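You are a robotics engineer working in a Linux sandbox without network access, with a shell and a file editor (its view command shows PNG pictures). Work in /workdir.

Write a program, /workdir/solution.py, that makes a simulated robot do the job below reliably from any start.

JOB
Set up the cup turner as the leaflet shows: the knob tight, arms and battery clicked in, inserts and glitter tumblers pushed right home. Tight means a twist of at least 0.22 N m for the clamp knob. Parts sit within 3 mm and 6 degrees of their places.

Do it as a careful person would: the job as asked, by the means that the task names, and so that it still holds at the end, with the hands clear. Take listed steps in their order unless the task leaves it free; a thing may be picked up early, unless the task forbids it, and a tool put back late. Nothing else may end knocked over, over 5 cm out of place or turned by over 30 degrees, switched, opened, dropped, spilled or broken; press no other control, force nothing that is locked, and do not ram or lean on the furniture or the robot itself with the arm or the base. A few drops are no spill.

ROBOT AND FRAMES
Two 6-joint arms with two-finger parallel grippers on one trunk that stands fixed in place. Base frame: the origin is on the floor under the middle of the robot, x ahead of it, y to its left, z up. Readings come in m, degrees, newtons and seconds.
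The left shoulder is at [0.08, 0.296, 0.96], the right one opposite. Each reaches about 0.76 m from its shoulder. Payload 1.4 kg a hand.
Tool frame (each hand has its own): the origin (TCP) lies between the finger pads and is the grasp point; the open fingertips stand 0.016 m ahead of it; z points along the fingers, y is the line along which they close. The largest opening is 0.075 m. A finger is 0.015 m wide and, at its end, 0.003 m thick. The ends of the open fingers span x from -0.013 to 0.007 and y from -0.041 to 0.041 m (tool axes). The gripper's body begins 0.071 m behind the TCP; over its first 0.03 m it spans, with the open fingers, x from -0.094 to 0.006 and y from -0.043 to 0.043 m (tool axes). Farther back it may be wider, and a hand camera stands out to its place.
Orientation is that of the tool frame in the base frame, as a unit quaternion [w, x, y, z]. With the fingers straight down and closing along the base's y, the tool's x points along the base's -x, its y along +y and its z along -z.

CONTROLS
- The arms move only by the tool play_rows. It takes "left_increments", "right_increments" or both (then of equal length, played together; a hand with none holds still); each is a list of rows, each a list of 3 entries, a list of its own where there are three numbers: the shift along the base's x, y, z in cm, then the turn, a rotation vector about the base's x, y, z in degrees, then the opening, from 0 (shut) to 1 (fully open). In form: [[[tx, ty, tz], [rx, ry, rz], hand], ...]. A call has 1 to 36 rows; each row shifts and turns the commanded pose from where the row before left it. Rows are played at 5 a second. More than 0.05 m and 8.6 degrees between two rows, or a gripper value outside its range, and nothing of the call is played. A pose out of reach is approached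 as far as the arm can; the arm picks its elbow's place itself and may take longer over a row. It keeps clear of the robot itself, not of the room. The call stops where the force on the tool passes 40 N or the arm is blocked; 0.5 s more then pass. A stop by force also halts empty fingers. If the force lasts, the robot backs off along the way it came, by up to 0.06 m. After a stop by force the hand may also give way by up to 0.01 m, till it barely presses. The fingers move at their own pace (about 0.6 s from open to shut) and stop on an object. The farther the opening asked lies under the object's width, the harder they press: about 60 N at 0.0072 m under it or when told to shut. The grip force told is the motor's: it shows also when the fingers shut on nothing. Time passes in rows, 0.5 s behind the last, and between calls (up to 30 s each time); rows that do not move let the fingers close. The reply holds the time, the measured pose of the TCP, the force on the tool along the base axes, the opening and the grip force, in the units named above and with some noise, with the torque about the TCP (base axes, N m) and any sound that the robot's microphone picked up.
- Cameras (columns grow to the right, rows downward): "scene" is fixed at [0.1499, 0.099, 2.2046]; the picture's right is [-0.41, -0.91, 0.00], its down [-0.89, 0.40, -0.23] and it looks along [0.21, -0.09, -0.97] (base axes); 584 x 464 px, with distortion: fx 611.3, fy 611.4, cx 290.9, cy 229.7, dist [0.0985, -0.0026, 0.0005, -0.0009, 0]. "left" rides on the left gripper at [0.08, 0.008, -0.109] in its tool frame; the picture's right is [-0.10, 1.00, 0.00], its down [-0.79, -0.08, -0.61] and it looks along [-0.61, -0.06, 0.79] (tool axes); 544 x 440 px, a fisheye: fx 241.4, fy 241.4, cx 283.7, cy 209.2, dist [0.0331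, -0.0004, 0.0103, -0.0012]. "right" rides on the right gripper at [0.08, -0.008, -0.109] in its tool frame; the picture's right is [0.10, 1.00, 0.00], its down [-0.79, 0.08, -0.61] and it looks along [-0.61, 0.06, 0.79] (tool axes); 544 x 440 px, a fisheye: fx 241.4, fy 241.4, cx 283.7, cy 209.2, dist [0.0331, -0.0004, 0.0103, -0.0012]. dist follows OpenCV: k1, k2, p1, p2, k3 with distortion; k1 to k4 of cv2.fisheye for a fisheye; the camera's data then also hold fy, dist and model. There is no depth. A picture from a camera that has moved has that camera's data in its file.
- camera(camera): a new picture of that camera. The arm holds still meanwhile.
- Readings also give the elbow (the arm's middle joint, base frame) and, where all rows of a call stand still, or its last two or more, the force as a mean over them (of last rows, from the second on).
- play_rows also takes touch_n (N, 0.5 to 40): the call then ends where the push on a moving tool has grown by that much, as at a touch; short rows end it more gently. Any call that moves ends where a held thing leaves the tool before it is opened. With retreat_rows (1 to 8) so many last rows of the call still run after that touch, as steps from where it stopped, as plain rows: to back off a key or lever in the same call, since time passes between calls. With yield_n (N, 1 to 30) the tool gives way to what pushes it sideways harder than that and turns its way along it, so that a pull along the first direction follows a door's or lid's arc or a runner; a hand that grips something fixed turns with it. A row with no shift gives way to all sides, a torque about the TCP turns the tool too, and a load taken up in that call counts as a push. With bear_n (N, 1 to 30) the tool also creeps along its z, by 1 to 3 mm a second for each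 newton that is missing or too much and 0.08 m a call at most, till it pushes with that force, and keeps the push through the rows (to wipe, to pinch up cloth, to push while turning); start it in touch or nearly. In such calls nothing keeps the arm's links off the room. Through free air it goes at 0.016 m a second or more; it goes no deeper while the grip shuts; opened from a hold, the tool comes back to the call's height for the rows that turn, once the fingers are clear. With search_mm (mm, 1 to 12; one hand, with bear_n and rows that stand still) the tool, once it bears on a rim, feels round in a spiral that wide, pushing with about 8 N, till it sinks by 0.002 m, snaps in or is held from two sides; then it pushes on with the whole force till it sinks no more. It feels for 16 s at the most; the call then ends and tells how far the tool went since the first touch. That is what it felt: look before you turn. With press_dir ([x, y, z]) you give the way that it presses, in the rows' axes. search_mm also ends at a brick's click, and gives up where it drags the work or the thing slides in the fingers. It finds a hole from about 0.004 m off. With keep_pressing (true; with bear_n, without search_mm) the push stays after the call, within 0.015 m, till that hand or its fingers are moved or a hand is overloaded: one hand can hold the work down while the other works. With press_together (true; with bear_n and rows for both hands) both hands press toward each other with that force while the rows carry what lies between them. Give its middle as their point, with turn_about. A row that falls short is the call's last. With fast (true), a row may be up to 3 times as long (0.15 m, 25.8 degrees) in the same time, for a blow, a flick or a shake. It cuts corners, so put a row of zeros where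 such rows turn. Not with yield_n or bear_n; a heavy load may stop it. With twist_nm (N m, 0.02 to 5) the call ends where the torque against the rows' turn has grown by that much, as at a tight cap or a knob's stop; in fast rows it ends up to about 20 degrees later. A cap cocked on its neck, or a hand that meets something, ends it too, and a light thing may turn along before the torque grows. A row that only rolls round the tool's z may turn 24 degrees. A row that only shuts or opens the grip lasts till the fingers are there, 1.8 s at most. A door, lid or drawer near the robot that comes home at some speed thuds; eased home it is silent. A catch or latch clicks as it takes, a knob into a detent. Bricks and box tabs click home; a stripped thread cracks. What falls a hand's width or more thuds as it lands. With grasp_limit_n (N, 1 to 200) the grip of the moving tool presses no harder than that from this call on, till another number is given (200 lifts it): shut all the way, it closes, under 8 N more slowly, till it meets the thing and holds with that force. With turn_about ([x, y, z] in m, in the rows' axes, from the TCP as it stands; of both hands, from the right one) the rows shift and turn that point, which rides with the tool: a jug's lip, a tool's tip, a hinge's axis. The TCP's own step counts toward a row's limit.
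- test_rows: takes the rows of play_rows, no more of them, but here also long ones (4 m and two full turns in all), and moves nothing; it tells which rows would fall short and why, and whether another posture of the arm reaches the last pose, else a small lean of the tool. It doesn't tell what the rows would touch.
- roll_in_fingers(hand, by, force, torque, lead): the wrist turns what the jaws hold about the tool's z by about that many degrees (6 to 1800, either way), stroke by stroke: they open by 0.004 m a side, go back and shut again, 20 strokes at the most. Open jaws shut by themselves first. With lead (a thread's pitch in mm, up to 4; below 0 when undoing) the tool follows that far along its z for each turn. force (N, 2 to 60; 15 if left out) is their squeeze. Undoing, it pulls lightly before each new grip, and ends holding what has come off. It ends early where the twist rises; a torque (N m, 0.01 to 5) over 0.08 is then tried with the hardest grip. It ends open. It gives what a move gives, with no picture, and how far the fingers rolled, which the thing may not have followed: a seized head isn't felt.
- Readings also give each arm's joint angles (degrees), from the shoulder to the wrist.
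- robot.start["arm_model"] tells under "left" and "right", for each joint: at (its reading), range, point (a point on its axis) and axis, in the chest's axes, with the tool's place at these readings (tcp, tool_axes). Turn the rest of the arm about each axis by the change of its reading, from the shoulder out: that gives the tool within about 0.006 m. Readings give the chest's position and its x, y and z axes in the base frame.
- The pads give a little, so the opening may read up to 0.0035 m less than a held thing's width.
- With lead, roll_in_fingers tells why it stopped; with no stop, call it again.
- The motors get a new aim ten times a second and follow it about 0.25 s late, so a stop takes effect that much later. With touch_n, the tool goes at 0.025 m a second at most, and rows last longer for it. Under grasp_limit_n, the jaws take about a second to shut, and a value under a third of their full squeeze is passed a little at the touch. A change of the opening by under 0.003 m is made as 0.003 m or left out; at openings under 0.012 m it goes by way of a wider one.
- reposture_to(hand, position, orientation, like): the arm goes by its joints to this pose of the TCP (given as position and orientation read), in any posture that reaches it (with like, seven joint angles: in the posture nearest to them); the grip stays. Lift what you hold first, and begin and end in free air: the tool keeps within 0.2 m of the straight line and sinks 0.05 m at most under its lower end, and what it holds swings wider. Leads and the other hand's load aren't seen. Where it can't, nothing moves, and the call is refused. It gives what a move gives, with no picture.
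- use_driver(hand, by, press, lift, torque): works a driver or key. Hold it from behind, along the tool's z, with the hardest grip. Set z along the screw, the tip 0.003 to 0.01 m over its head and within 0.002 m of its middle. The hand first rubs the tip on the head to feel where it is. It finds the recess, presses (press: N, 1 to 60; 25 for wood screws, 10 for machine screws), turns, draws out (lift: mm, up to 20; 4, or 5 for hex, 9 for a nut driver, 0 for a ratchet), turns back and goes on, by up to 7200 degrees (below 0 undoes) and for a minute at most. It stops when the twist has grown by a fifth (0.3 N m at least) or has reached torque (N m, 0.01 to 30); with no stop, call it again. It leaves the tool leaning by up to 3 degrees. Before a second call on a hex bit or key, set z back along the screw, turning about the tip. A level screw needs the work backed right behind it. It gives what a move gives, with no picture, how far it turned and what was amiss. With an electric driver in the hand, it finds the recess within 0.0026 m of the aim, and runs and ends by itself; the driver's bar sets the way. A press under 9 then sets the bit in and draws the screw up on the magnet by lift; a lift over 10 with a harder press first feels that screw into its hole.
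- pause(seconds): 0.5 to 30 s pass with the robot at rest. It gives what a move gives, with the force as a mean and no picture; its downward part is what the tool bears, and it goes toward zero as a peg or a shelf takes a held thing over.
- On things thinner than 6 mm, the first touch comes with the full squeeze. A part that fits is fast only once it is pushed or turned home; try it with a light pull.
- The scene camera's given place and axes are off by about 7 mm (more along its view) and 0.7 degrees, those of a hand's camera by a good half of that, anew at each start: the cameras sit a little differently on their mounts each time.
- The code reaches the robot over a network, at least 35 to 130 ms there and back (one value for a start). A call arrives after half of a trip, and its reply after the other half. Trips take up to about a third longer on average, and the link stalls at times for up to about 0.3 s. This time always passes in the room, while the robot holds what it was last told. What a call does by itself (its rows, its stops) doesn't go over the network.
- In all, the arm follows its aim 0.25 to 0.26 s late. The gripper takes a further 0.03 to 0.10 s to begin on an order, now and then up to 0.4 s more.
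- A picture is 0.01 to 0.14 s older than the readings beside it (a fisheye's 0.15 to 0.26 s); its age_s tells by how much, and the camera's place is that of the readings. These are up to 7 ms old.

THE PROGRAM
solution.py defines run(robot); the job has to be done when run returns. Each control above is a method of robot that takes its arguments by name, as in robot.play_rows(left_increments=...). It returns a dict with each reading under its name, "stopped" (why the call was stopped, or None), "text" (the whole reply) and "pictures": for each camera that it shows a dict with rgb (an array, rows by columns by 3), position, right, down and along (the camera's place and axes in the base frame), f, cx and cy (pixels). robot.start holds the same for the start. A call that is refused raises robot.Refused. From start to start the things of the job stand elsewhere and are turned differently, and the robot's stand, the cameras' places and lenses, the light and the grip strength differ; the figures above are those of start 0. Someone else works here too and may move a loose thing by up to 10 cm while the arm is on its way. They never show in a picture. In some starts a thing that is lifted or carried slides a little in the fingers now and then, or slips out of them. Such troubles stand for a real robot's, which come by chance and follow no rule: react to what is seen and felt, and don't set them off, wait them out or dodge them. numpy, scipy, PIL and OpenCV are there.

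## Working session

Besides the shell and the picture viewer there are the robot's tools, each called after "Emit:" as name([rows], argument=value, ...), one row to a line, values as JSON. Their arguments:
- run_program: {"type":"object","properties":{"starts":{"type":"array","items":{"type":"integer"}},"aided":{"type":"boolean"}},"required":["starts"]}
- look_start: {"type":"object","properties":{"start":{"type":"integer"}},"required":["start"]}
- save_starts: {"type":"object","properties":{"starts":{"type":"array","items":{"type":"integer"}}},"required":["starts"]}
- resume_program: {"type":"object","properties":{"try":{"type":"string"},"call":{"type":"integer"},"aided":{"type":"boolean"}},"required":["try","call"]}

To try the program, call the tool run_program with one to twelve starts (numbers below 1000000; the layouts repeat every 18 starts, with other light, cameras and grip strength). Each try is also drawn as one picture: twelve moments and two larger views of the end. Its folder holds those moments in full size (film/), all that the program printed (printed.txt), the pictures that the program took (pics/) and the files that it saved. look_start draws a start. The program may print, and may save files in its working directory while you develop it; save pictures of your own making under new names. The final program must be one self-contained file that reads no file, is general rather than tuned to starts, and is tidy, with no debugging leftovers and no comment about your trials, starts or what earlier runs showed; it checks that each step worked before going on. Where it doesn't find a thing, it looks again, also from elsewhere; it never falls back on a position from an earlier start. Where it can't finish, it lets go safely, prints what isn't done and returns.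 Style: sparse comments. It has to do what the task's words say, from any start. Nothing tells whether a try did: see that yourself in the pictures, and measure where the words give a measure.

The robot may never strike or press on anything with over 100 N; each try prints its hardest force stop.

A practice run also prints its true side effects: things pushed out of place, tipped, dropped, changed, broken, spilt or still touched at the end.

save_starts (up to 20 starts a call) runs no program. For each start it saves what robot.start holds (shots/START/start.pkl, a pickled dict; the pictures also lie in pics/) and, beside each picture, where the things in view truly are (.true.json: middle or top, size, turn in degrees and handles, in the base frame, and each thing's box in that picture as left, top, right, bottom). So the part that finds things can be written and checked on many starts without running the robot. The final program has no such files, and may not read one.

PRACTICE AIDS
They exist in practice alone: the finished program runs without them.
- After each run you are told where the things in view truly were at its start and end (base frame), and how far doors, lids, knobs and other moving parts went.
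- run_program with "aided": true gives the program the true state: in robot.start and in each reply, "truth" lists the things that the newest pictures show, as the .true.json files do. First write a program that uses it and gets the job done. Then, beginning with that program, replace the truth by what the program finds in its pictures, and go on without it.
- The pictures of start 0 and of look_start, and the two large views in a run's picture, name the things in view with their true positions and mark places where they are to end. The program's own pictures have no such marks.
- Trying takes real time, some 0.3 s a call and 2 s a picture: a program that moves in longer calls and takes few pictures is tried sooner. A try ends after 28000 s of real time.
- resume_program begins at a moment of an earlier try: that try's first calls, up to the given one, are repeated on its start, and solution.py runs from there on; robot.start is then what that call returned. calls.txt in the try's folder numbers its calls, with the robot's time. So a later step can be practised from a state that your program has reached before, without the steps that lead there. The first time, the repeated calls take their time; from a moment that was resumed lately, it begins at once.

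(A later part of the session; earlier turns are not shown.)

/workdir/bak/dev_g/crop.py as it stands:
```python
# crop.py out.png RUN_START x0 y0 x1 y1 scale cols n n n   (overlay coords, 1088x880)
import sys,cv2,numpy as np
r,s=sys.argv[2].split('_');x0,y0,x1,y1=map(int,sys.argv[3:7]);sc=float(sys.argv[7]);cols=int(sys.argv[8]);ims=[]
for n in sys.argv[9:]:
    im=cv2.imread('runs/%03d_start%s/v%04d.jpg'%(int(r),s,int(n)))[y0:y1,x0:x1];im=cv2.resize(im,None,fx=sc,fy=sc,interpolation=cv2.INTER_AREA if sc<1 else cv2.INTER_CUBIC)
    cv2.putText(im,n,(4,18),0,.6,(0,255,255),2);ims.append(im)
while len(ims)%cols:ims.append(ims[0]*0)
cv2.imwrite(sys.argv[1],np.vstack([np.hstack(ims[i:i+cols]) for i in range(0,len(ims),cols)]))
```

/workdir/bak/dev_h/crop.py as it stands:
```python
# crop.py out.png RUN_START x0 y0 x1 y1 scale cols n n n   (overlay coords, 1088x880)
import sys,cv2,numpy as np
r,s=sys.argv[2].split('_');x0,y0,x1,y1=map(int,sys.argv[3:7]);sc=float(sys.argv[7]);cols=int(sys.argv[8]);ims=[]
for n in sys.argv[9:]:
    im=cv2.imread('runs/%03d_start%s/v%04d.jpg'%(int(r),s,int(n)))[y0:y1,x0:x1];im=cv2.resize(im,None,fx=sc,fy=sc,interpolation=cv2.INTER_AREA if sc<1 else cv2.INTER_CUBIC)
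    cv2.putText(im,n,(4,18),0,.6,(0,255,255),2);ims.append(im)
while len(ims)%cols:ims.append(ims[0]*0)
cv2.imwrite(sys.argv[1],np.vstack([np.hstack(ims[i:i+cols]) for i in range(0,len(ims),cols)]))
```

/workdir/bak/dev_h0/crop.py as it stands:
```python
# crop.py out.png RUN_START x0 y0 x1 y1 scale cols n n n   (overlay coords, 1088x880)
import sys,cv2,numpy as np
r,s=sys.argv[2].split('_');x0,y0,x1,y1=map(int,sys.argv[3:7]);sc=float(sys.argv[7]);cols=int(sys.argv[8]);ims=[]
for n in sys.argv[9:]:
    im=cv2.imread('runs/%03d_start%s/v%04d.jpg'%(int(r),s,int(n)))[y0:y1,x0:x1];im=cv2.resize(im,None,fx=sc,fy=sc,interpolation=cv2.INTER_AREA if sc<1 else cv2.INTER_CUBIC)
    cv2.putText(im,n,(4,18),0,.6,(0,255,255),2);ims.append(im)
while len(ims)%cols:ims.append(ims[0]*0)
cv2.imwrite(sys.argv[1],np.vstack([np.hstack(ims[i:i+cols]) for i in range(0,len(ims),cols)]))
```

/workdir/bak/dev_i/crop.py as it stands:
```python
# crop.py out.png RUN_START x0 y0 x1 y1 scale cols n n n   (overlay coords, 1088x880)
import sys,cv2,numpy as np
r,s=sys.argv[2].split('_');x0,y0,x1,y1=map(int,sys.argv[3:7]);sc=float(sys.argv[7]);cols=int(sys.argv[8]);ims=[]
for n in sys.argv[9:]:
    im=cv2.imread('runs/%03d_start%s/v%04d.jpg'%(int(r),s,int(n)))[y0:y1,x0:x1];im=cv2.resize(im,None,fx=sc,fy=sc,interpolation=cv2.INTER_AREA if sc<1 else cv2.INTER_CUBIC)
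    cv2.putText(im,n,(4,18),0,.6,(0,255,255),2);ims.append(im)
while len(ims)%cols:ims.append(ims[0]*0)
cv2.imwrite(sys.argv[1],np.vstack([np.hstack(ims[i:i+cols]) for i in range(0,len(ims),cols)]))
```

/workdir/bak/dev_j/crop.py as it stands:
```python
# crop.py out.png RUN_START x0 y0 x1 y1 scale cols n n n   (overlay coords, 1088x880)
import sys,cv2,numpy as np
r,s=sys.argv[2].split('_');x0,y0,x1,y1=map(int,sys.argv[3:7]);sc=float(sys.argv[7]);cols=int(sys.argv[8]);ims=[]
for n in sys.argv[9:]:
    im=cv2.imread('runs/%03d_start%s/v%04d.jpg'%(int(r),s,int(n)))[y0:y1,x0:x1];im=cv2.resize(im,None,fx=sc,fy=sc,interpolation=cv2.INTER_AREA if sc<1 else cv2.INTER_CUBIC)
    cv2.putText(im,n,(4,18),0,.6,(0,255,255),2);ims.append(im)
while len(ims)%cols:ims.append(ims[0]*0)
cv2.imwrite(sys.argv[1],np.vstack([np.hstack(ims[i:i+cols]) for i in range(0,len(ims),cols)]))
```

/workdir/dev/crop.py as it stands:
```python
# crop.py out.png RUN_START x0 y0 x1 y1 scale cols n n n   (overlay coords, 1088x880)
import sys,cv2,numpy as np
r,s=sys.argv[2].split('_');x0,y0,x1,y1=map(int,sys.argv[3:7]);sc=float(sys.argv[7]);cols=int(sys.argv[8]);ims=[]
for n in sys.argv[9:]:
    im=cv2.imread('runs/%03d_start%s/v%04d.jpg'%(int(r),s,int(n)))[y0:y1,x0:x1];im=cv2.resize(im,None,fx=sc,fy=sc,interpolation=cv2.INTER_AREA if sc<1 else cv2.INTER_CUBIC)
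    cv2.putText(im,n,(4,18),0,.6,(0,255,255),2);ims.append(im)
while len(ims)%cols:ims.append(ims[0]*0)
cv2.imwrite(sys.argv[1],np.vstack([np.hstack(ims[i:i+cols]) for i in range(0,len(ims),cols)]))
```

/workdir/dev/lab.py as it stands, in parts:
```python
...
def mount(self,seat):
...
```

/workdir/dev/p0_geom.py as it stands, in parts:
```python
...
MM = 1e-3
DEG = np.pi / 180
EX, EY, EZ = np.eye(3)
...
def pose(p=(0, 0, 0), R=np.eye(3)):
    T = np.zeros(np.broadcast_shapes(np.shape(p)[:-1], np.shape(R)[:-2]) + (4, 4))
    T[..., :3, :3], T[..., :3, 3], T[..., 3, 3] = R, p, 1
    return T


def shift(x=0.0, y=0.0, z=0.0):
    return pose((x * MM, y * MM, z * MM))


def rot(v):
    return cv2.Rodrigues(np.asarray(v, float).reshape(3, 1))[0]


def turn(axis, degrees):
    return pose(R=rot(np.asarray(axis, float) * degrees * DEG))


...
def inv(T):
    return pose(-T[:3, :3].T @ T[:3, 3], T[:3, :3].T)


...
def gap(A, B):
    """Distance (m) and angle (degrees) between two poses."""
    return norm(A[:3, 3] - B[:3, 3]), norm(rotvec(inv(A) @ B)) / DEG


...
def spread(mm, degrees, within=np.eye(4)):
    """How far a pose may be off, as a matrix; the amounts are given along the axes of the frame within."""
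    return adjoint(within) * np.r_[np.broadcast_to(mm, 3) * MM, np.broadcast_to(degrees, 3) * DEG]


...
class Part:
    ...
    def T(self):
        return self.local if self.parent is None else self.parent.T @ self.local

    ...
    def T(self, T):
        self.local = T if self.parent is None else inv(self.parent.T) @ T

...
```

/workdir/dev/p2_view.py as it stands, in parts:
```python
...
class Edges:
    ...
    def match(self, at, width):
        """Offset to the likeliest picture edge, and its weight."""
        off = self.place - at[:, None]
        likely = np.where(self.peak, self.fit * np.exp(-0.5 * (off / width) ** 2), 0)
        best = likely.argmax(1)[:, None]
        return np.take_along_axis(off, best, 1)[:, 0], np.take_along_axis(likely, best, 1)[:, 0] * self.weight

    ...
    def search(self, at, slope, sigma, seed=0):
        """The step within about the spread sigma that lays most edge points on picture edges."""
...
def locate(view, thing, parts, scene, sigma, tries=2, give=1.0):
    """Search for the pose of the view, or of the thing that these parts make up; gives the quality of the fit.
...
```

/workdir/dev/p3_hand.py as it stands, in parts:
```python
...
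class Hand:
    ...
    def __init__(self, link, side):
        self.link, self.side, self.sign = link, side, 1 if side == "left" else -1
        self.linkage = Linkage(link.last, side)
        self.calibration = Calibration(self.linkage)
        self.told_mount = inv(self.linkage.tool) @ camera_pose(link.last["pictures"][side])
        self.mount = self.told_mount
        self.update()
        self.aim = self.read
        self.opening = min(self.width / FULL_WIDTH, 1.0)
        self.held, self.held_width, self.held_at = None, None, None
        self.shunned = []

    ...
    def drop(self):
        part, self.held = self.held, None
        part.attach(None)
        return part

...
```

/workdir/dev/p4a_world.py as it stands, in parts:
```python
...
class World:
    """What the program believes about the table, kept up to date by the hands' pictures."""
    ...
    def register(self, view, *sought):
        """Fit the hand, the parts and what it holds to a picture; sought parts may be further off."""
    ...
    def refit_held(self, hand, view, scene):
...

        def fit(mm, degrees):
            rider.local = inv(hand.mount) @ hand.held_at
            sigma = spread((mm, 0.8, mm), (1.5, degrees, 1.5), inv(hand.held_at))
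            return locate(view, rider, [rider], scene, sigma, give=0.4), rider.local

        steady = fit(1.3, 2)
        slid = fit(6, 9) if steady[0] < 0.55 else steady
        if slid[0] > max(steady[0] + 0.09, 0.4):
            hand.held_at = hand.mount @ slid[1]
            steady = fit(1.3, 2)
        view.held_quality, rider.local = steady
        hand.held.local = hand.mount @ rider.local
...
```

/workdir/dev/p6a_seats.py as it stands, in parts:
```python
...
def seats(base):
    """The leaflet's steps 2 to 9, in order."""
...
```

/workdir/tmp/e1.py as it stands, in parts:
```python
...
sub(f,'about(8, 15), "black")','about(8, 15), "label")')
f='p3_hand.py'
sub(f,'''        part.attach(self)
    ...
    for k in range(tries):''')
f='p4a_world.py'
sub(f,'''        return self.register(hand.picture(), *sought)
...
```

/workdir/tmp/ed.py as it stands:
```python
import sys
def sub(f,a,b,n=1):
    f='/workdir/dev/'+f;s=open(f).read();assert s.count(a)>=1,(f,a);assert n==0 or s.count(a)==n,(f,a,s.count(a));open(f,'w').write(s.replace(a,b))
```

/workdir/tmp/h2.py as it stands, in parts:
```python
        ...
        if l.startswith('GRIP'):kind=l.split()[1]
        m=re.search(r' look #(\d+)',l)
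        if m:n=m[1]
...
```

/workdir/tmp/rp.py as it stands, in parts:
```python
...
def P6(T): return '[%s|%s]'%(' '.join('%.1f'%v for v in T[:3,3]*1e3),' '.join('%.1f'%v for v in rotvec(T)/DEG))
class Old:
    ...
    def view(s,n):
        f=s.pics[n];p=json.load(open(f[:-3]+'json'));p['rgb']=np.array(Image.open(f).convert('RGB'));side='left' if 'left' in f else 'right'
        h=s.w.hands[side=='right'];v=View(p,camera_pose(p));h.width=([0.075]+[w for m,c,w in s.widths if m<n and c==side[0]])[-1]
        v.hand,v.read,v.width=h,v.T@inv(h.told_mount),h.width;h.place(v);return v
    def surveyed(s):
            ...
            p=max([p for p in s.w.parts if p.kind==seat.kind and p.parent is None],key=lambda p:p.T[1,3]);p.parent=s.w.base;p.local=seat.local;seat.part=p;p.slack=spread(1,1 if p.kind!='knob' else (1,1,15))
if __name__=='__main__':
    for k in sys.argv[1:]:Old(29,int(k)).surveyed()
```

```bash
cd /workdir; grep -n "held q\|TROUBLE\|GRIP\|LINED\|SLID\|PLAN\|HOME\|PUT\|relocate" runs/033_start250/log.txt | sed -n '/HOME right drip/,$p' | cut -c1-190 | head -50
```

```text
723:HOME right drip pan
725:PLAN arm 5.4 [('left', 't29/y1', '[34.0 0.0 8.7|0.0 150.0 0.0]', np.float64(0.008), 0)]
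730:  relocate arm 1 stayed 1.50 found 1.40 [-0.0 -0.0 -0.2|0.0 -0.8 0.1]
740:GRIP arm 23.2 of 24.0 [-0.3 -0.6 0.3|0.1 0.1 -0.0]
743:   held q0.38 moved [-0.2 -0.0 -0.1|-0.1 -0.2 0.0] true(base) [ -4.4 151.1  60. ] err [-1.6 -0.3 -1.5] t90
747:   held q0.32 moved [0.4 -0.4 -0.3|-0.0 -0.4 0.2] true(base) [-34.8  67.6  57. ] err [-6.4  1.1 44.7] t126
752:   held q0.15 moved [0.1 0.1 0.8|0.0 0.4 -0.1] true(base) [-30.8  66.5  48. ] err [ 1.4 -0.2 33.9] t113
759:   held q0.16 moved [-0.3 0.1 -0.7|0.1 0.0 -0.0] true(base) [-31.9  64.6  45. ] err [ 3.   1.2 30.1] t108
764:LINED left arm [-15.9 -0.5 -2.5|-0.5 4.3 0.4] t24/y1
869:   held q0.09 moved [0.1 0.3 0.4|0.0 0.3 -0.2] true(base) [-32.   68.7  43. ] err [-23.1  -2.4  34.6] t105
872:   held q0.09 moved [-0.1 0.1 -0.1|-0.0 -0.1 -0.1] true(base) [-32.   68.7  43. ] err [-23.   -2.3  34.3] t105
873:  relocate base 1 stayed 0.25 found 0.31 [158.9 -3.0 -2.2|-0.4 -0.4 129.2]
877:  relocate base 2 stayed 0.26 found 0.00 [0.0 0.0 0.0|0.0 0.0 0.0]
880:  relocate base 3 stayed 0.29 found 0.82 [-22.4 2.9 -0.1|-0.1 0.0 5.6]
881:TROUBLE left arm the base has been moved
889:  relocate base 1 stayed 0.97 found 0.25 [21.1 22.6 -2.3|-1.0 0.2 15.6]
895:  relocate arm 1 stayed -0.74 found 0.35 [-2.7 -127.5 -170.5|-0.0 -0.8 85.5]
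898:  relocate arm 2 stayed -0.85 found 0.51 [9.3 -164.3 -70.5|-29.6 -33.8 100.6]
902:  relocate arm 3 stayed -0.83 found 0.00 [0.0 0.0 0.0|0.0 0.0 0.0]
905:  relocate arm 4 stayed -0.85 found 0.00 [0.0 0.0 0.0|0.0 0.0 0.0]
908:  relocate arm 4 stayed -0.83 found 0.00 [0.0 0.0 0.0|0.0 0.0 0.0]
911:  relocate arm 4 stayed -0.71 found 0.00 [0.0 0.0 0.0|0.0 0.0 0.0]
915:  relocate arm 4 stayed -0.67 found 0.12 [-88.9 -414.6 -170.9|16.4 -1.6 27.9]
918:  relocate arm 4 stayed -0.59 found 0.00 [0.0 0.0 0.0|0.0 0.0 0.0]
922:  relocate arm 4 stayed -0.39 found 0.00 [0.0 0.0 0.0|0.0 0.0 0.0]
925:  relocate arm 4 stayed -0.57 found 0.00 [0.0 0.0 0.0|0.0 0.0 0.0]
929:  relocate arm 4 stayed -0.48 found 0.00 [0.0 0.0 0.0|0.0 0.0 0.0]
933:  relocate arm 4 stayed -0.30 found 0.00 [0.0 0.0 0.0|0.0 0.0 0.0]
937:  relocate arm 4 stayed -0.44 found 0.16 [-70.4 -535.1 -171.1|-0.8 -3.2 114.2]
940:  relocate arm 4 stayed -0.68 found 0.00 [0.0 0.0 0.0|0.0 0.0 0.0]
941:TROUBLE left arm the arm is nowhere to be seen
946:  relocate base 1 stayed 1.17 found 1.22 [0.2 -0.4 -0.5|0.0 0.1 -0.0]
949:  relocate arm 1 stayed -0.75 found 0.35 [-10.4 178.1 -170.6|0.0 -0.3 146.4]
952:  relocate arm 2 stayed -0.80 found 0.00 [0.0 0.0 0.0|0.0 0.0 0.0]
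956:  relocate arm 3 stayed -0.82 found 0.00 [0.0 0.0 0.0|0.0 0.0 0.0]
959:  relocate arm 4 stayed -0.84 found 0.00 [0.0 0.0 0.0|0.0 0.0 0.0]
963:  relocate arm 4 stayed -0.68 found 0.00 [0.0 0.0 0.0|0.0 0.0 0.0]
967:  relocate arm 4 stayed -0.64 found 0.15 [-84.8 -355.2 -159.1|-0.2 167.3 26.4]
971:  relocate arm 4 stayed -0.49 found 0.00 [0.0 0.0 0.0|0.0 0.0 0.0]
974:  relocate arm 4 stayed -0.26 found 0.00 [0.0 0.0 0.0|0.0 0.0 0.0]
977:  relocate arm 4 stayed -0.43 found 0.00 [0.0 0.0 0.0|0.0 0.0 0.0]
981:  relocate arm 4 stayed -0.32 found 0.00 [0.0 0.0 0.0|0.0 0.0 0.0]
985:  relocate arm 4 stayed -0.34 found 0.00 [0.0 0.0 0.0|0.0 0.0 0.0]
989:  relocate arm 4 stayed -0.43 found 0.21 [-104.8 -530.4 -171.3|-1.7 -18.7 134.3]
992:  relocate arm 4 stayed -0.66 found 0.00 [0.0 0.0 0.0|0.0 0.0 0.0]
993:TROUBLE left arm the arm is nowhere to be seen
997:  relocate base 1 stayed 1.14 found 1.21 [0.5 0.6 -0.7|0.1 -0.3 -0.1]
1000:  relocate arm 1 stayed -0.76 found 0.00 [0.0 0.0 0.0|0.0 0.0 0.0]
1004:  relocate arm 2 stayed -0.80 found 0.00 [0.0 0.0 0.0|0.0 0.0 0.0]
1007:  relocate arm 3 stayed -0.82 found 0.00 [0.0 0.0 0.0|0.0 0.0 0.0]
```

```bash
cd /workdir; sed -n '738,762p' runs/033_start250/log.txt | cut -c1-200; cat dev/load.py; cat dev/xlib.py | head -40
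```

```text
  #498 t827 play l 1  [460.2 245.5 765.3] F [-4.2  0.1  1.6] M [0.03, -0.07, 0.02] w40.3 g0  
  #499 t828 play l 1  [460.4 244.7 765.6] F [ 0.9 -0.1  3.9] M [0.02, 0.06, -0.01] w23.2 g58  
GRIP arm 23.2 of 24.0 [-0.3 -0.6 0.3|0.1 0.1 -0.0]
  #500 t830 play l 5  [458.4 246.8 813.7] F [ 5.4 -1.2 -3.1] M [0.03, -0.03, 0.03] w23.2 g58  
 look #501 left q0.54 corr [0.5 -0.1 0.2|0.0 0.1 -0.0] board:50/0.80 base:541/0.51 rest:47/0.65 rest:164/0.47 red:26/0.90 blue:112/0.62 insert:124/0.52 pan:131/0.43 pan:209/0.52 motor:106/0.68 motor:1
   held q0.38 moved [-0.2 -0.0 -0.1|-0.1 -0.2 0.0] true(base) [ -4.4 151.1  60. ] err [-1.6 -0.3 -1.5] t90
  #503 t834 play l 8  [421.6 163.4 856.6] F [-0.4 -0.4  4.9] M [0.02, 0.15, 0.0] w22.8 g58  
 look #504 left q0.58 corr [-1.6 0.8 -0.8|-0.1 -0.1 -0.2] board:98/0.79 base:602/0.56 rest:124/0.54 rest:188/0.51 red:83/0.71 blue:92/0.70 insert:117/0.56 insert:11/0.70 pan:299/0.44 pan:213/0.64 moto
   sought base q0.56 moved [-0.5 -0.9 -0.1|0.0 0.0 0.1] err [-3.9  4.   1.1] y-89.0 t0
   held q0.32 moved [0.4 -0.4 -0.3|-0.0 -0.4 0.2] true(base) [-34.8  67.6  57. ] err [-6.4  1.1 44.7] t126
  #505 t837 play l 4  [431.7 160.4 837.4] F [1.5 3.4 6.2] M [0.09, 0.08, -0.16] w22.8 g58  
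 look #506 left q0.58 corr [-1.4 0.5 -0.1|-0.1 -0.2 -0.1] board:61/0.81 base:525/0.54 rest:103/0.57 rest:169/0.52 red:70/0.78 blue:104/0.75 insert:51/0.75 pan:291/0.42 pan:206/0.48 motor:126/0.74 moto
   sought base q0.54 moved [-0.2 -0.3 -0.1|-0.0 0.0 -0.1] err [-4.1  3.6  1.1] y-89.0 t0
   sought motor q0.31 moved [-0.2 -0.3 -0.1|0.0 0.0 -0.1] true(base) [53.2 67.1 63. ] err [-0.6  1.1 -0.1] t90
   held q0.15 moved [0.1 0.1 0.8|0.0 0.4 -0.1] true(base) [-30.8  66.5  48. ] err [ 1.4 -0.2 33.9] t113
  #507 t840 play l 3  [429.5 159.5 832.8] F [5.4 3.  4.8] M [0.11, -0.08, -0.12] w22.8 g58  
  #508 t840 play l 1  [429.2 159.6 831.9] F [7.9 1.8 3.5] M [0.01, -0.21, -0.13] w22.8 g58  
  #509 t841 play l 1  [429.8 159.6 829.1] F [8.1 3.4 6.7] M [0.0, -0.14, -0.2] w22.8 g58  
 look #510 left q0.54 corr [-2.6 -0.2 -0.5|0.1 -0.6 -0.3] board:60/0.77 base:507/0.48 rest:107/0.58 rest:176/0.51 red:69/0.79 blue:109/0.75 insert:44/0.79 pan:294/0.44 pan:207/0.15 motor:128/0.76 moto
   sought base q0.48 moved [-0.9 0.1 -0.0|0.0 0.0 -0.0] err [-5.   3.7  1.1] y-89.0 t0
   sought motor q0.31 moved [-0.9 0.1 0.0|-0.0 0.0 -0.0] true(base) [53.2 67.1 63. ] err [-0.6  1.1 -0.1] t90
   held q0.16 moved [-0.3 0.1 -0.7|0.1 0.0 -0.0] true(base) [-31.9  64.6  45. ] err [ 3.   1.2 30.1] t108
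  #511 t843 play l 1  [428.7 159.7 825.9] F [12.3  1.5  5.2] M [0.03, -0.08, -0.14] w22.8 g58  
  #512 t844 play l 1  [427.3 159.  823.6] F [10.4  1.1  5.5] M [0.0, -0.34, 0.06] w22.8 g58  
  #513 t845 play l 1  [408.6 160.2 817.4] F [2.6 1.8 5.9] M [0.1, -0.81, 0.06] w22.8 g58  
import os,glob
os.environ['OMP_NUM_THREADS']='1';os.environ['OPENBLAS_NUM_THREADS']='1'
for _f in sorted(glob.glob("/workdir/dev/p[0-9]*.py"))+["/workdir/dev/truth.py","/workdir/dev/dbg.py"]:
    exec(compile(open(_f).read(),_f,'exec'))
import pickle,time
_f=open('log.txt','w')
def LOG(*a): print(*a,file=_f,flush=True)
class X:
    def __init__(s,robot):
        s.r=robot; s.last=robot.start; s.n=0
        s.cmd={h:s.pose(h) for h in('left','right')}
        s.op={h:min(1,s.last[h+'_width']/0.075) for h in('left','right')}
        s.log=[]
    def pose(s,h): return np.array(s.last[h+'_position']),quat2R(s.last[h+'_orientation'])
    def note(s,tag,h,rep):
        s.last=rep
        p,R=s.pose(h);cp,cR=s.cmd[h]
        LOG(tag,h,'t',rep['t'],'p',p,'err mm',np.round((p-cp)*1000,1),'deg',np.round(np.degrees(Rot.from_matrix(R@cR.T).as_rotvec()),1),'F',rep[h+'_ft_force'],'T',rep[h+'_torque'],'w',rep[h+'_width'],'gf',rep[h+'_grip_force'],'stop',rep['stopped'],'pics',list(rep.get('pictures',{})))
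    def go(s,h,p=None,R=None,op=None,step=0.04,ang=7,hold=0,**kw):
        cp,cR=s.cmd[h]
        p=cp if p is None else np.array(p,float);R=cR if R is None else R
        if op is not None:s.op[h]=op
        w=np.degrees(Rot.from_matrix(R@cR.T).as_rotvec());d=p-cp
        n=int(max(1,np.ceil(np.linalg.norm(d)/step),np.ceil(np.linalg.norm(w)/ang)))
        rows=[[list(d/n*100),list(w/n),s.op[h]]]*n+[[[0,0,0],[0,0,0],s.op[h]]]*hold
        s.cmd[h]=(p,R)
        for i in range(0,len(rows),36):
            rep=s.r.play_rows(**{h+'_increments':rows[i:i+36]},**kw)
            s.note('go',h,rep)
        return rep
    def pic(s,c,tag):
        rep=s.r.camera(camera=c)
        s.last=rep
        pickle.dump(dict(rep),open('%s.pkl'%tag,'wb'))
        return rep
def look_pose(side,target,dist,elev,yaw):
    """tool pose whose camera is dist from target, at that elevation, target 22 deg above picture centre"""
    pitch=90-elev-37.5+25
    R=rz(yaw)@ry(-pitch)@DOWN
    c=np.array(target)-dist*(rz(yaw)@np.array([np.cos(np.radians(elev)),0,-np.sin(np.radians(elev))]))
    return c-R@np.array([0.08,0.008 if side=='left' else -0.008,-0.109]),R
def things(rep,name):
    return [t for t in rep['truth'] if t['name']==name]
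```

Emit:
save_starts(starts=[234,244,247,250,240,248])

```text
shots/234: start.pkl, pics/000_scene.true.json, pics/000_right.true.json, pics/000_left.true.json
shots/244: start.pkl, pics/000_scene.true.json, pics/000_right.true.json, pics/000_left.true.json
shots/247: start.pkl, pics/000_scene.true.json, pics/000_right.true.json, pics/000_left.true.json
shots/250: start.pkl, pics/000_scene.true.json, pics/000_right.true.json, pics/000_left.true.json
shots/240: start.pkl, pics/000_scene.true.json, pics/000_right.true.json, pics/000_left.true.json
shots/248: start.pkl, pics/000_scene.true.json, pics/000_right.true.json, pics/000_left.true.json
```

```bash
cd /workdir/tmp; cat > e10.py <<'EOF'
from ed import sub
sub('p4a_world.py','''        def fit(mm, degrees):
            rider.local = inv(hand.mount) @ hand.held_at
            sigma = spread((mm, 0.8, mm), (1.5, degrees, 1.5), inv(hand.held_at))
            return locate(view, rider, [rider], scene, sigma, give=0.4), rider.local

        steady = fit(1.3, 2)
        slid = fit(6, 9) if steady[0] < 0.55 else steady
        if slid[0] > max(steady[0] + 0.09, 0.4):
            hand.held_at = hand.mount @ slid[1]
            steady = fit(1.3, 2)
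''','''        def fit(mm, degrees, swung=0):
            start = shift(z=PAD_AHEAD) @ turn(EY, swung) @ shift(z=-PAD_AHEAD) @ hand.held_at
            rider.local = inv(hand.mount) @ start
            sigma = spread((mm, 0.8, mm), (1.5, degrees, 1.5), inv(start))
            return locate(view, rider, [rider], scene, sigma, give=0.4) - 0.05 * bool(swung), rider.local

        steady = fit(1.3, 2)
        slid = fit(6, 9) if steady[0] < 0.55 else steady
        if slid[0] < 0.42:
            slid = max([slid] + [fit(4, 6, swung) for swung in range(-72, 73, 12) if swung], key=lambda found: found[0])
        if slid[0] > max(steady[0] + 0.09, 0.4):
            hand.held_at = hand.mount @ slid[1]
            steady = fit(1.3, 2)
''')
EOF
python3 e10.py; sed -n 1,30p ../dev/dbg.py | cut -c1-160
```

```text
import pickle,json,glob,os,sys,time
sys.path.insert(0,'/workdir/dev')
from mont import mont
def start_truth(i):
    th={}
    for c in ['scene','left','right']:
        for t in json.load(open(f'/workdir/shots/{i%18}/pics/000_{c}.true.json'))['things']:
            th.setdefault((t['name'],tuple(t['centre'])),t)
    return list(th.values())
def tool_pose(rep,h):
    q=rep[h+'_orientation'];return pose(rep[h+'_position'],Rotation.from_quat([q[1],q[2],q[3],q[0]]).as_matrix())
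def draw(view,parts,scene,sc=3,crop=None,flip=True):
    im=cv2.resize((view.smooth[...,::-1]*255).astype(np.uint8),None,fx=sc,fy=sc,interpolation=cv2.INTER_CUBIC)
    e=Edges(view,parts,scene,4)
    if e.count:
        off,w=e.match(np.zeros(e.count),1.0)
        for (u,v),ww in zip(e.uv,w/e.weight):
            cv2.circle(im,(int(((u+.5)*sc-.5)*8),int(((v+.5)*sc-.5)*8)),9 if sc>=3 else 6,(0,255,0) if ww>0.25 else (0,0,255),-1,cv2.LINE_AA,3)
    if crop:im=im[int(crop[1]*sc):int(crop[3]*sc),int(crop[0]*sc):int(crop[2]*sc)]
    return np.ascontiguousarray(im[::-1,::-1]) if flip else im
def mount_of(i,h):
    s=pickle.load(open(f'/workdir/shots/{i}/start.pkl','rb'))
    return inv(tool_pose(s,h))@camera_pose(s['pictures'][h])
class FakeRobot:
    def __init__(s,i): s.start=pickle.load(open(f'/workdir/shots/{i}/start.pkl','rb'))
def fake_world(i):
    w=World(FakeRobot(i));tl=truth_list(start_truth(i));B=[T for k,T in tl if k=='board']
    if B:B=B[0]
    else:
        a=[T for k,T in tl if k=='arm'];B=pose(np.mean([T[:3,3] for T in a],0)*(1,1,0)+(0,0,.748),a[0][:3,:3])@shift(73)
```

```bash
cd /workdir/tmp; cat > h3.py <<'EOF'
exec(open('rp.py').read().split("if __name__")[0])
def unP6(s):
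    a,b=s.strip('[]').split('|');return pose(np.array(a.split(),float)*MM,rot(np.array(b.split(),float)*DEG))
def replay(run,k,test,lo=0,hi=1e9):
    o=Old(run,k);o.surveyed();w=o.w;count=0;grasp=None;S=seats(w.base);held=None
    L=open(o.d+'/log.txt').read().split('\n')
    for i,l in enumerate(L):
        if l.startswith('DRAGGED'):w.base.T=w.board.T@unP6(l[8:])
        if l.startswith('PLAN'):
            kind=l.split()[1];grasp=unP6(re.search(r"'(\[.*?\])'",l)[1])
        if l.startswith('HOME') and count<13:
            seat=S[count];count+=1
            p=max([p for p in w.parts if p.kind==seat.kind and p.parent is None],key=lambda p:p.T[1,3]);p.parent=w.base;p.local=seat.local;seat.part=p;p.slack=spread(1,1 if p.kind!='knob' else (1,1,15))
        m=re.match(r' look #(\d+)',l)
        if m and lo<=int(m[1])<=hi:
            hl=[x for x in L[i+1:i+4] if x.startswith('   ')];hl=[x for x in hl if 'held q' in x][:1]
            test(o,int(m[1]),l,hl[0] if hl else None,kind if grasp is not None else None,grasp)
def test(o,n,l,hl,kind,grasp):
    if not hl:return
    w=o.w;v=o.view(n);h=v.hand
    part=max([p for p in w.parts if p.kind==kind and p.parent is None],key=lambda p:p.T[1,3]);keep=part.T
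    out=[]
    for a in angles:
        part.parent=h;h.held=part;h.held_at=part.local=shift(z=10)@turn(EY,a)@shift(z=-10)@inv(grasp)
        t0=time.process_time();v=w.register(o.view(n));d=inv(shift(z=10))@part.local@grasp@shift(z=10)
        out.append('%d: q%.2f %s %.0fs'%(a,v.held_quality,P6(d),time.process_time()-t0))
    print(n,kind,hl[8:14],'view %.2f'%v.quality,' ; '.join(out),flush=True)
    part.parent=None;part.local=keep;h.held=None
if __name__=='__main__':
    angles=eval(sys.argv[4]);replay(33,int(sys.argv[1]),test,int(sys.argv[2]),int(sys.argv[3]))
EOF
python3 h3.py 250 500 520 "(0,)"; (python3 h3.py 240 0 9999 "(0,-35)" > h3_240.txt 2>&1 &) ; python3 h3.py 248 0 9999 "(0,25)" > h3_248.txt 2>&1; sleep 20; awk 'NR%2' h3_240.txt | cut -c1-150
```

```text
SURVEY base 1.51 rest 1.11 rest 1.02 red 1.23 blue 1.28 insert 1.44 insert 1.43 pan 1.44 pan 1.36 motor 1.59 motor 1.47 battery 1.64 bar 1.40 arm 1.48 arm 1.43 knob 1.20
501 arm q0.38  view 0.54 0: q0.37 [0.3 -0.0 -0.1|0.1 -0.2 -0.0] 1s
504 arm q0.32  view 0.59 0: q0.26 [-0.1 -0.3 0.1|-0.0 -0.6 -0.3] 1s
506 arm q0.15  view 0.59 0: q0.15 [-0.7 -0.2 -0.4|-0.0 -0.4 -0.2] 1s
510 arm q0.16  view 0.55 0: q0.17 [0.0 -0.0 0.1|-0.1 -0.2 -0.2] 1s
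SURVEY base 1.39 rest 0.93 rest 0.87 red 1.28 blue 1.31 insert 1.45 insert 1.35 pan 1.46 pan 1.31 motor 1.39 motor 1.37 battery 1.44 bar 1.78 arm 1.41
43 pan q0.37  view 0.61 0: q0.37 [-0.8 -0.0 -0.3|-0.4 0.1 -0.0] 1s ; -35: q0.14 [-0.9 -0.6 -0.2|0.5 -35.2 0.1] 1s
67 motor q0.47  view 0.47 0: q0.47 [0.6 -0.1 -0.3|0.1 0.3 -0.2] 0s ; -35: q0.47 [0.8 -0.1 -0.6|0.1 0.3 -0.2] 1s
93 arm q0.41  view 0.54 0: q0.41 [0.4 -0.1 -0.1|-0.0 -0.1 -0.3] 0s ; -35: q0.12 [0.4 -0.2 0.1|0.3 -34.8 -0.0] 1s
136 motor q0.60  view 0.63 0: q0.60 [-0.2 -0.0 -0.7|-0.1 0.0 0.2] 0s ; -35: q0.61 [0.1 0.1 -1.8|-0.1 -0.5 0.0] 1s
142 motor q0.59  view 0.63 0: q0.59 [-0.2 -0.1 -0.7|-0.1 0.2 0.1] 0s ; -35: q0.60 [0.1 0.0 -1.4|-0.1 -0.2 0.1] 1s
177 motor q0.55  view 0.57 0: q0.56 [-0.8 0.1 -0.1|-0.2 -0.3 -0.0] 0s ; -35: q0.56 [-0.9 0.1 0.1|-0.3 -0.3 -0.0] 1s
182 motor q0.66  view 0.65 0: q0.67 [-0.7 0.0 0.1|-0.0 0.2 0.1] 1s ; -35: q0.67 [-0.9 0.0 0.3|0.0 0.4 0.1] 1s
203 motor q0.57  view 0.63 0: q0.57 [-0.3 0.0 -0.2|-0.0 0.3 -0.0] 1s ; -35: q0.58 [-0.4 0.0 -0.1|-0.0 0.4 0.0] 1s
224 bar q0.67  view 0.60 0: q0.67 [-1.0 -0.2 -0.5|0.2 -0.6 -0.2] 0s ; -35: q0.54 [3.1 0.0 -8.3|0.7 -14.6 -0.5] 1s
230 bar q0.77  view 0.58 0: q0.75 [-1.1 -0.3 -1.3|0.2 -0.8 0.0] 0s ; -35: q0.68 [3.2 0.4 -6.2|0.4 -9.5 -1.0] 1s
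270 knob q0.46  view 0.51 0: q0.47 [-0.1 0.0 0.0|-0.0 -0.0 0.1] 0s ; -35: q0.47 [-0.4 0.1 0.4|-0.1 0.4 0.2] 1s
296 knob q0.73  view 0.61 0: q0.72 [-0.9 -0.0 -0.7|-0.0 -0.3 0.0] 0s ; -35: q0.54 [1.1 0.1 -2.2|0.3 -27.2 0.3] 0s
301 knob q0.56  view 0.66 0: q0.51 [-0.9 0.4 -0.6|-0.2 -0.4 0.1] 1s ; -35: q0.62 [-0.1 0.9 -1.7|-0.3 13.5 0.1] 1s
318 knob q0.52  view 0.67 0: q0.50 [-0.9 0.6 -0.5|-0.2 -0.4 0.1] 1s ; -35: q0.34 [0.5 0.5 0.4|-0.2 -34.7 0.2] 1s
453 pan q0.38  view 0.54 0: q0.37 [-1.5 -0.0 -0.3|-0.3 -1.4 -0.3] 2s ; -35: q0.08 [-0.3 0.6 -0.1|-0.4 -34.9 -0.8] 2s
459 pan q0.35  view 0.52 0: q0.37 [-1.5 0.1 -0.5|-0.1 -1.3 -0.2] 2s ; -35: q0.08 [-0.0 0.4 -0.1|-0.3 -35.0 0.2] 2s
489 pan q0.38  view 0.54 0: q0.37 [-0.2 -0.1 -0.1|0.2 -0.3 0.4] 1s ; -35: q0.13 [-1.3 -0.5 -0.3|0.4 -35.4 0.7] 1s
494 pan q0.39  view 0.57 0: q0.40 [-0.8 0.1 -0.0|0.1 -1.4 0.1] 2s ; -35: q0.15 [0.2 -0.5 -0.1|0.4 -34.7 0.2] 2s
509 pan q0.36  view 0.51 0: q0.37 [-0.6 -0.1 -0.4|-0.2 -1.2 -0.3] 2s ; -35: q0.10 [-0.0 -0.5 -0.1|0.4 -35.0 -0.3] 1s
530 arm q0.46  view 0.57 0: q0.44 [0.1 0.0 -0.7|0.2 -0.2 0.5] 1s ; -35: q0.52 [1.4 0.2 -2.3|0.3 0.1 0.6] 1s
536 arm q0.49  view 0.59 0: q0.48 [-0.2 0.0 -0.6|0.1 -0.4 0.4] 1s ; -35: q0.54 [1.1 0.2 -2.2|0.1 -0.3 0.5] 1s
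598 arm q0.41  view 0.61 0: q0.41 [-0.2 0.0 -0.5|0.3 0.3 0.5] 0s ; -35: q0.48 [-0.5 0.2 -2.5|0.4 -1.6 0.1] 1s
603 arm q0.49  view 0.60 0: q0.48 [-0.5 0.1 -0.7|0.1 -0.2 0.3] 1s ; -35: q0.55 [0.7 0.2 -2.5|0.3 -0.0 0.4] 1s
620 arm q0.47  view 0.60 0: q0.47 [-0.2 0.1 -0.8|0.2 0.2 0.3] 1s ; -35: q0.51 [0.5 0.1 -2.1|0.2 0.2 0.4] 1s
673 insert q0.50  view 0.67 0: q0.50 [-0.8 -0.0 -0.4|0.0 -0.1 0.0] 1s ; -35: q0.50 [-1.0 -0.0 -0.4|0.0 0.0 0.1] 1s
679 insert q0.47  view 0.64 0: q0.47 [-1.2 0.0 -0.3|0.0 -0.3 0.1] 1s ; -35: q0.48 [-1.5 -0.0 -0.0|0.0 -0.4 0.1] 1s
716 insert q0.68  view 0.62 0: q0.69 [-1.7 0.0 -0.7|-0.1 -0.6 -0.3] 1s ; -35: q0.40 [-3.0 0.3 5.9|-0.2 -14.2 0.1] 1s
721 insert q0.45  view 0.63 0: q0.44 [-1.6 -0.1 -0.7|-0.0 -0.4 -0.2] 1s ; -35: q0.46 [-2.3 0.0 -0.3|-0.1 -0.7 -0.3] 1s
746 insert q0.35  view 0.59 0: q0.33 [-1.6 -0.1 -0.9|0.0 -0.1 -0.1] 1s ; -35: q0.10 [0.0 -0.3 -0.1|0.2 -34.9 -0.2] 1s
765 red q0.54  view 0.61 0: q0.53 [0.8 -0.2 0.0|0.1 -0.1 0.1] 0s ; -35: q0.60 [-3.0 -0.4 0.5|0.2 1.3 -0.1] 1s
771 red q0.47  view 0.61 0: q0.46 [0.1 0.1 0.5|0.0 -0.4 0.2] 0s ; -35: q0.54 [-3.2 -0.0 1.3|-0.1 1.4 -0.5] 1s
820 blue q0.60  view 0.58 0: q0.60 [-0.5 0.2 -1.1|-0.1 -0.1 0.0] 0s ; -35: q0.68 [-5.3 0.3 -0.1|-0.1 1.1 0.2] 1s
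825 blue q0.51  view 0.61 0: q0.52 [-0.8 0.2 -1.2|-0.1 -0.7 -0.0] 0s ; -35: q0.57 [-5.1 0.4 -0.6|-0.1 0.8 0.1] 1s
859 blue q0.45  view 0.55 0: q0.43 [-0.7 0.2 -1.0|-0.1 -0.7 -0.0] 1s ; -35: q0.48 [-5.1 0.3 -0.3|-0.1 0.2 0.1] 1s
914 battery q0.54  view 0.54 0: q0.53 [0.2 0.1 0.8|-0.1 0.1 0.1] 0s ; -35: q0.56 [-1.1 0.2 2.3|-0.2 -0.3 0.1] 1s
938 battery q0.54  view 0.52 0: q0.54 [2.8 0.1 -3.7|-0.3 -3.8 -0.0] 1s ; -35: q0.54 [3.0 0.1 -4.0|-0.2 -4.6 -0.1] 1s
944 battery q0.54  view 0.51 0: q0.56 [2.1 -0.1 -3.1|0.4 -4.7 -0.4] 1s ; -35: q0.47 [3.1 -0.2 -5.7|0.5 -10.3 -0.2] 1s
```

```bash
cd /workdir; python3 dev/crop.py tmp/a.png 33_250 150 60 950 760 0.6 3 501 504 506
```

```text
(no output)
```

View /workdir/tmp/a.png

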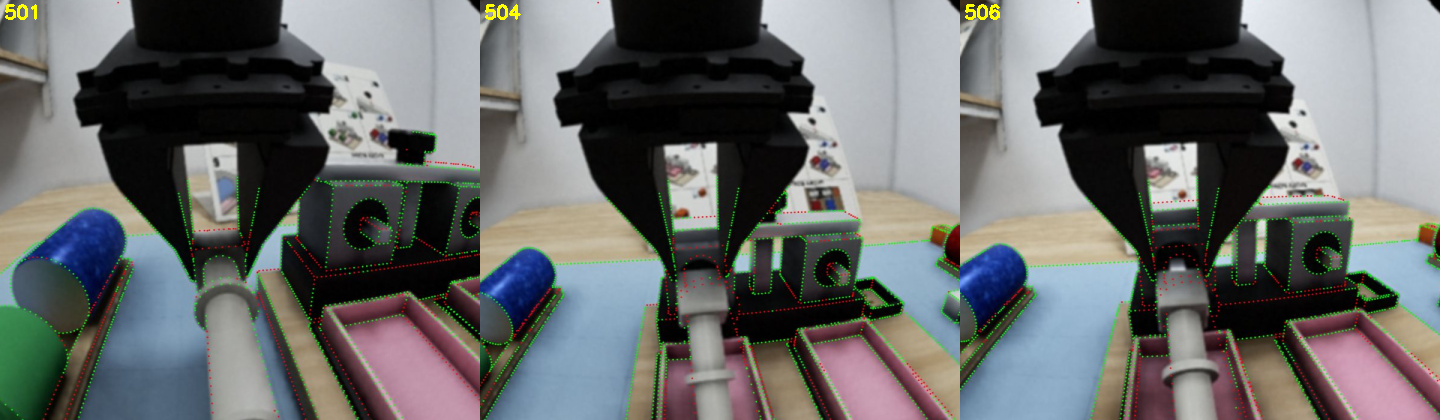

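```bash
cd /workdir/tmp; cat > h4.py <<'EOF'
exec(open('h3.py').read().split("if __name__=='__main__':\n    angles")[0])
def refit(self,hand,view,scene):
    rider=view.own[-1];out=[]
    def fit(mm, degrees, swung=0,dz=0):
        start = shift(z=PAD_AHEAD+dz) @ turn(EY, swung) @ shift(z=-PAD_AHEAD) @ hand.held_at
        rider.local = inv(hand.mount) @ start
        sigma = spread((mm, 0.8, mm), (1.5, degrees, 1.5), inv(start))
        q=locate(view, rider, [rider], scene, sigma, give=0.4)
        return q,P6(shift(z=-10)@hand.mount@rider.local@inv(hand.held_at)@shift(z=10))
    R=[(*fit(4,6,a,dz),a,dz) for dz in (0,8) for a in range(-72,73,12)]
    print('steady %.2f'%fit(1.3,2)[0],*['\n   %.2f %s %d %d'%r for r in sorted(R)[::-1][:5]])
    view.held_quality=0
World.refit_held=refit
angles=(0,);replay(33,250,test,500,520)
EOF
python3 h4.py
```

```text
steady 0.37 
   0.40 [0.4 0.0 -1.9|-0.0 -1.4 -0.1] 0 0 
   0.33 [-0.4 0.1 -2.3|-0.3 -6.1 -1.0] -12 0 
   0.32 [-2.6 0.0 2.7|-0.2 -1.7 -0.5] 0 8 
   0.30 [-2.4 0.2 -0.0|0.9 20.4 1.5] 24 0 
   0.30 [0.5 -0.0 0.3|1.8 51.7 1.1] 48 0
501 arm q0.38  view 0.54 0: q0.00 [0.0 0.0 -0.0|0.0 0.0 0.0] 1s
steady 0.26 
   0.41 [5.0 -0.1 11.5|1.6 55.5 1.2] 48 8 
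   0.41 [4.1 -0.2 8.5|-0.6 74.6 -0.2] 72 8 
   0.41 [9.1 -0.2 11.3|0.3 36.6 0.1] 36 8 
   0.37 [4.6 -0.1 8.3|0.0 68.5 -0.0] 60 8 
   0.34 [2.4 -0.0 0.5|0.2 22.3 0.3] 24 0
504 arm q0.32  view 0.59 0: q0.00 [0.0 0.0 -0.0|0.0 0.0 0.0] 2s
steady 0.15 
   0.38 [1.4 -0.1 5.7|-0.8 75.5 -0.2] 72 8 
   0.38 [2.4 0.1 8.2|1.4 54.6 1.2] 48 8 
   0.37 [8.3 -0.1 4.3|0.2 34.2 0.1] 36 0 
   0.37 [1.5 0.1 7.0|-0.3 65.5 -0.1] 60 8 
   0.37 [3.6 -0.2 1.0|-0.5 75.4 -0.2] 72 0
506 arm q0.15  view 0.59 0: q0.00 [0.0 0.0 -0.0|0.0 0.0 0.0] 1s
steady 0.17 
   0.36 [4.2 0.1 10.5|0.0 34.0 0.2] 36 8 
   0.35 [1.0 0.1 8.8|1.3 53.0 1.2] 48 8 
   0.35 [0.1 -0.0 5.5|-0.9 74.1 -0.2] 72 8 
   0.34 [7.1 0.1 4.3|-0.3 35.8 -0.2] 36 0 
   0.32 [3.6 0.3 2.4|1.4 55.1 1.1] 48 0
510 arm q0.16  view 0.55 0: q0.00 [0.0 0.0 -0.0|0.0 0.0 0.0] 1s
```

```bash
cd /workdir/tmp; cat > e11.py <<'EOF'
from ed import sub
sub('p4a_world.py','''        def fit(mm, degrees, swung=0):
            start = shift(z=PAD_AHEAD) @ turn(EY, swung) @ shift(z=-PAD_AHEAD) @ hand.held_at
            rider.local = inv(hand.mount) @ start
            sigma = spread((mm, 0.8, mm), (1.5, degrees, 1.5), inv(start))
            return locate(view, rider, [rider], scene, sigma, give=0.4) - 0.05 * bool(swung), rider.local

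        steady = fit(1.3, 2)
        slid = fit(6, 9) if steady[0] < 0.55 else steady
        if slid[0] < 0.42:
            slid = max([slid] + [fit(4, 6, swung) for swung in range(-72, 73, 12) if swung], key=lambda found: found[0])
        if slid[0] > max(steady[0] + 0.09, 0.4):
            hand.held_at = hand.mount @ slid[1]
            steady = fit(1.3, 2)
''','''        def fit(mm, degrees, swung=0, sunk=0):
            start = shift(z=PAD_AHEAD + sunk) @ turn(EY, swung) @ shift(z=-PAD_AHEAD) @ hand.held_at
            rider.local = inv(hand.mount) @ start
            sigma = spread((mm, 0.8, mm), (1.5, degrees, 1.5), inv(start))
            return locate(view, rider, [rider], scene, sigma, give=0.4) - abs(swung) / 1200, rider.local

        steady = fit(1.3, 2)
        trials = [fit(6, 9) if steady[0] < 0.55 else steady]
        if steady[0] < 0.34:
            trials += [fit(4, 6, swung, sunk) for swung in range(-72, 73, 12) for sunk in (0, 8)]
        quality, local = max(trials, key=lambda trial: trial[0])
        if quality > max(steady[0] + 0.09, min(steady[0] + 0.13, 0.4), 0.3):
            distance, angle = gap(hand.held_at, hand.mount @ local)
            hand.held_at, hand.firm = hand.mount @ local, hand.firm and distance < 0.012 and angle < 10
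            steady = fit(1.3, 2)
''')
sub('p3_hand.py','self.held, self.held_width, self.held_at = None, None, None','self.held, self.held_width, self.held_at, self.firm = None, None, None, True')
sub('p3_hand.py','''        part, self.held = self.held, None
''','''        part, self.held, self.firm = self.held, None, True
''')
EOF
python3 e11.py
sed -i "s/out.append('%d: q%.2f %s %.0fs'%(a,v.held_quality,P6(d),time.process_time()-t0))/out.append('%d: q%.2f %s %s'%(a,v.held_quality,P6(d),'' if h.firm else 'LOOSE'));h.firm=True/" h3.py
python3 h3.py 250 500 520 "(0,)"
(python3 h3.py 240 0 9999 "(0,-35,20)" > h3_240.txt 2>&1 &) ; python3 h3.py 248 0 9999 "(0,35,-20)" > h3_248.txt 2>&1; sleep 25
python3 - <<'EOF'
import collections
for f in ('h3_240.txt','h3_248.txt'):
    c=collections.defaultdict(lambda:[0,0,0,0])
    for l in open(f):
        if ' ; ' in l:
            k=l.split()[1];c[k][0]+=1
            for i,s in enumerate(l.split(' ; ')):c[k][i+1]+='LOOSE' in s
    print(dict(c))
EOF
```

```text
501 arm q0.38  view 0.54 0: q0.37 [0.3 -0.0 -0.1|0.1 -0.2 -0.0] 
504 arm q0.32  view 0.59 0: q0.26 [-0.1 -0.3 0.1|-0.0 -0.6 -0.3] 
506 arm q0.15  view 0.59 0: q0.39 [8.4 -0.1 4.5|0.4 33.9 0.3] LOOSE
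510 arm q0.16  view 0.55 0: q0.35 [4.3 0.2 10.4|-0.4 34.0 -0.2] LOOSE
{'pan': [12, 0, 12, 8], 'motor': [12, 0, 12, 12], 'arm': [12, 0, 12, 12], 'bar': [5, 0, 5, 5], 'knob': [7, 0, 5, 2], 'insert': [10, 0, 10, 10], 'red': [5, 0, 5, 5], 'blue': [5, 0, 5, 5], 'battery': [7, 0, 7, 5]}
{'bar': [7, 0, 7, 6], 'arm': [12, 0, 12, 12], 'motor': [10, 0, 10, 10], 'knob': [5, 0, 5, 5], 'pan': [10, 0, 10, 10], 'insert': [10, 0, 10, 10], 'red': [5, 0, 5, 5], 'blue': [5, 0, 5, 5], 'battery': [7, 0, 7, 7]}
```

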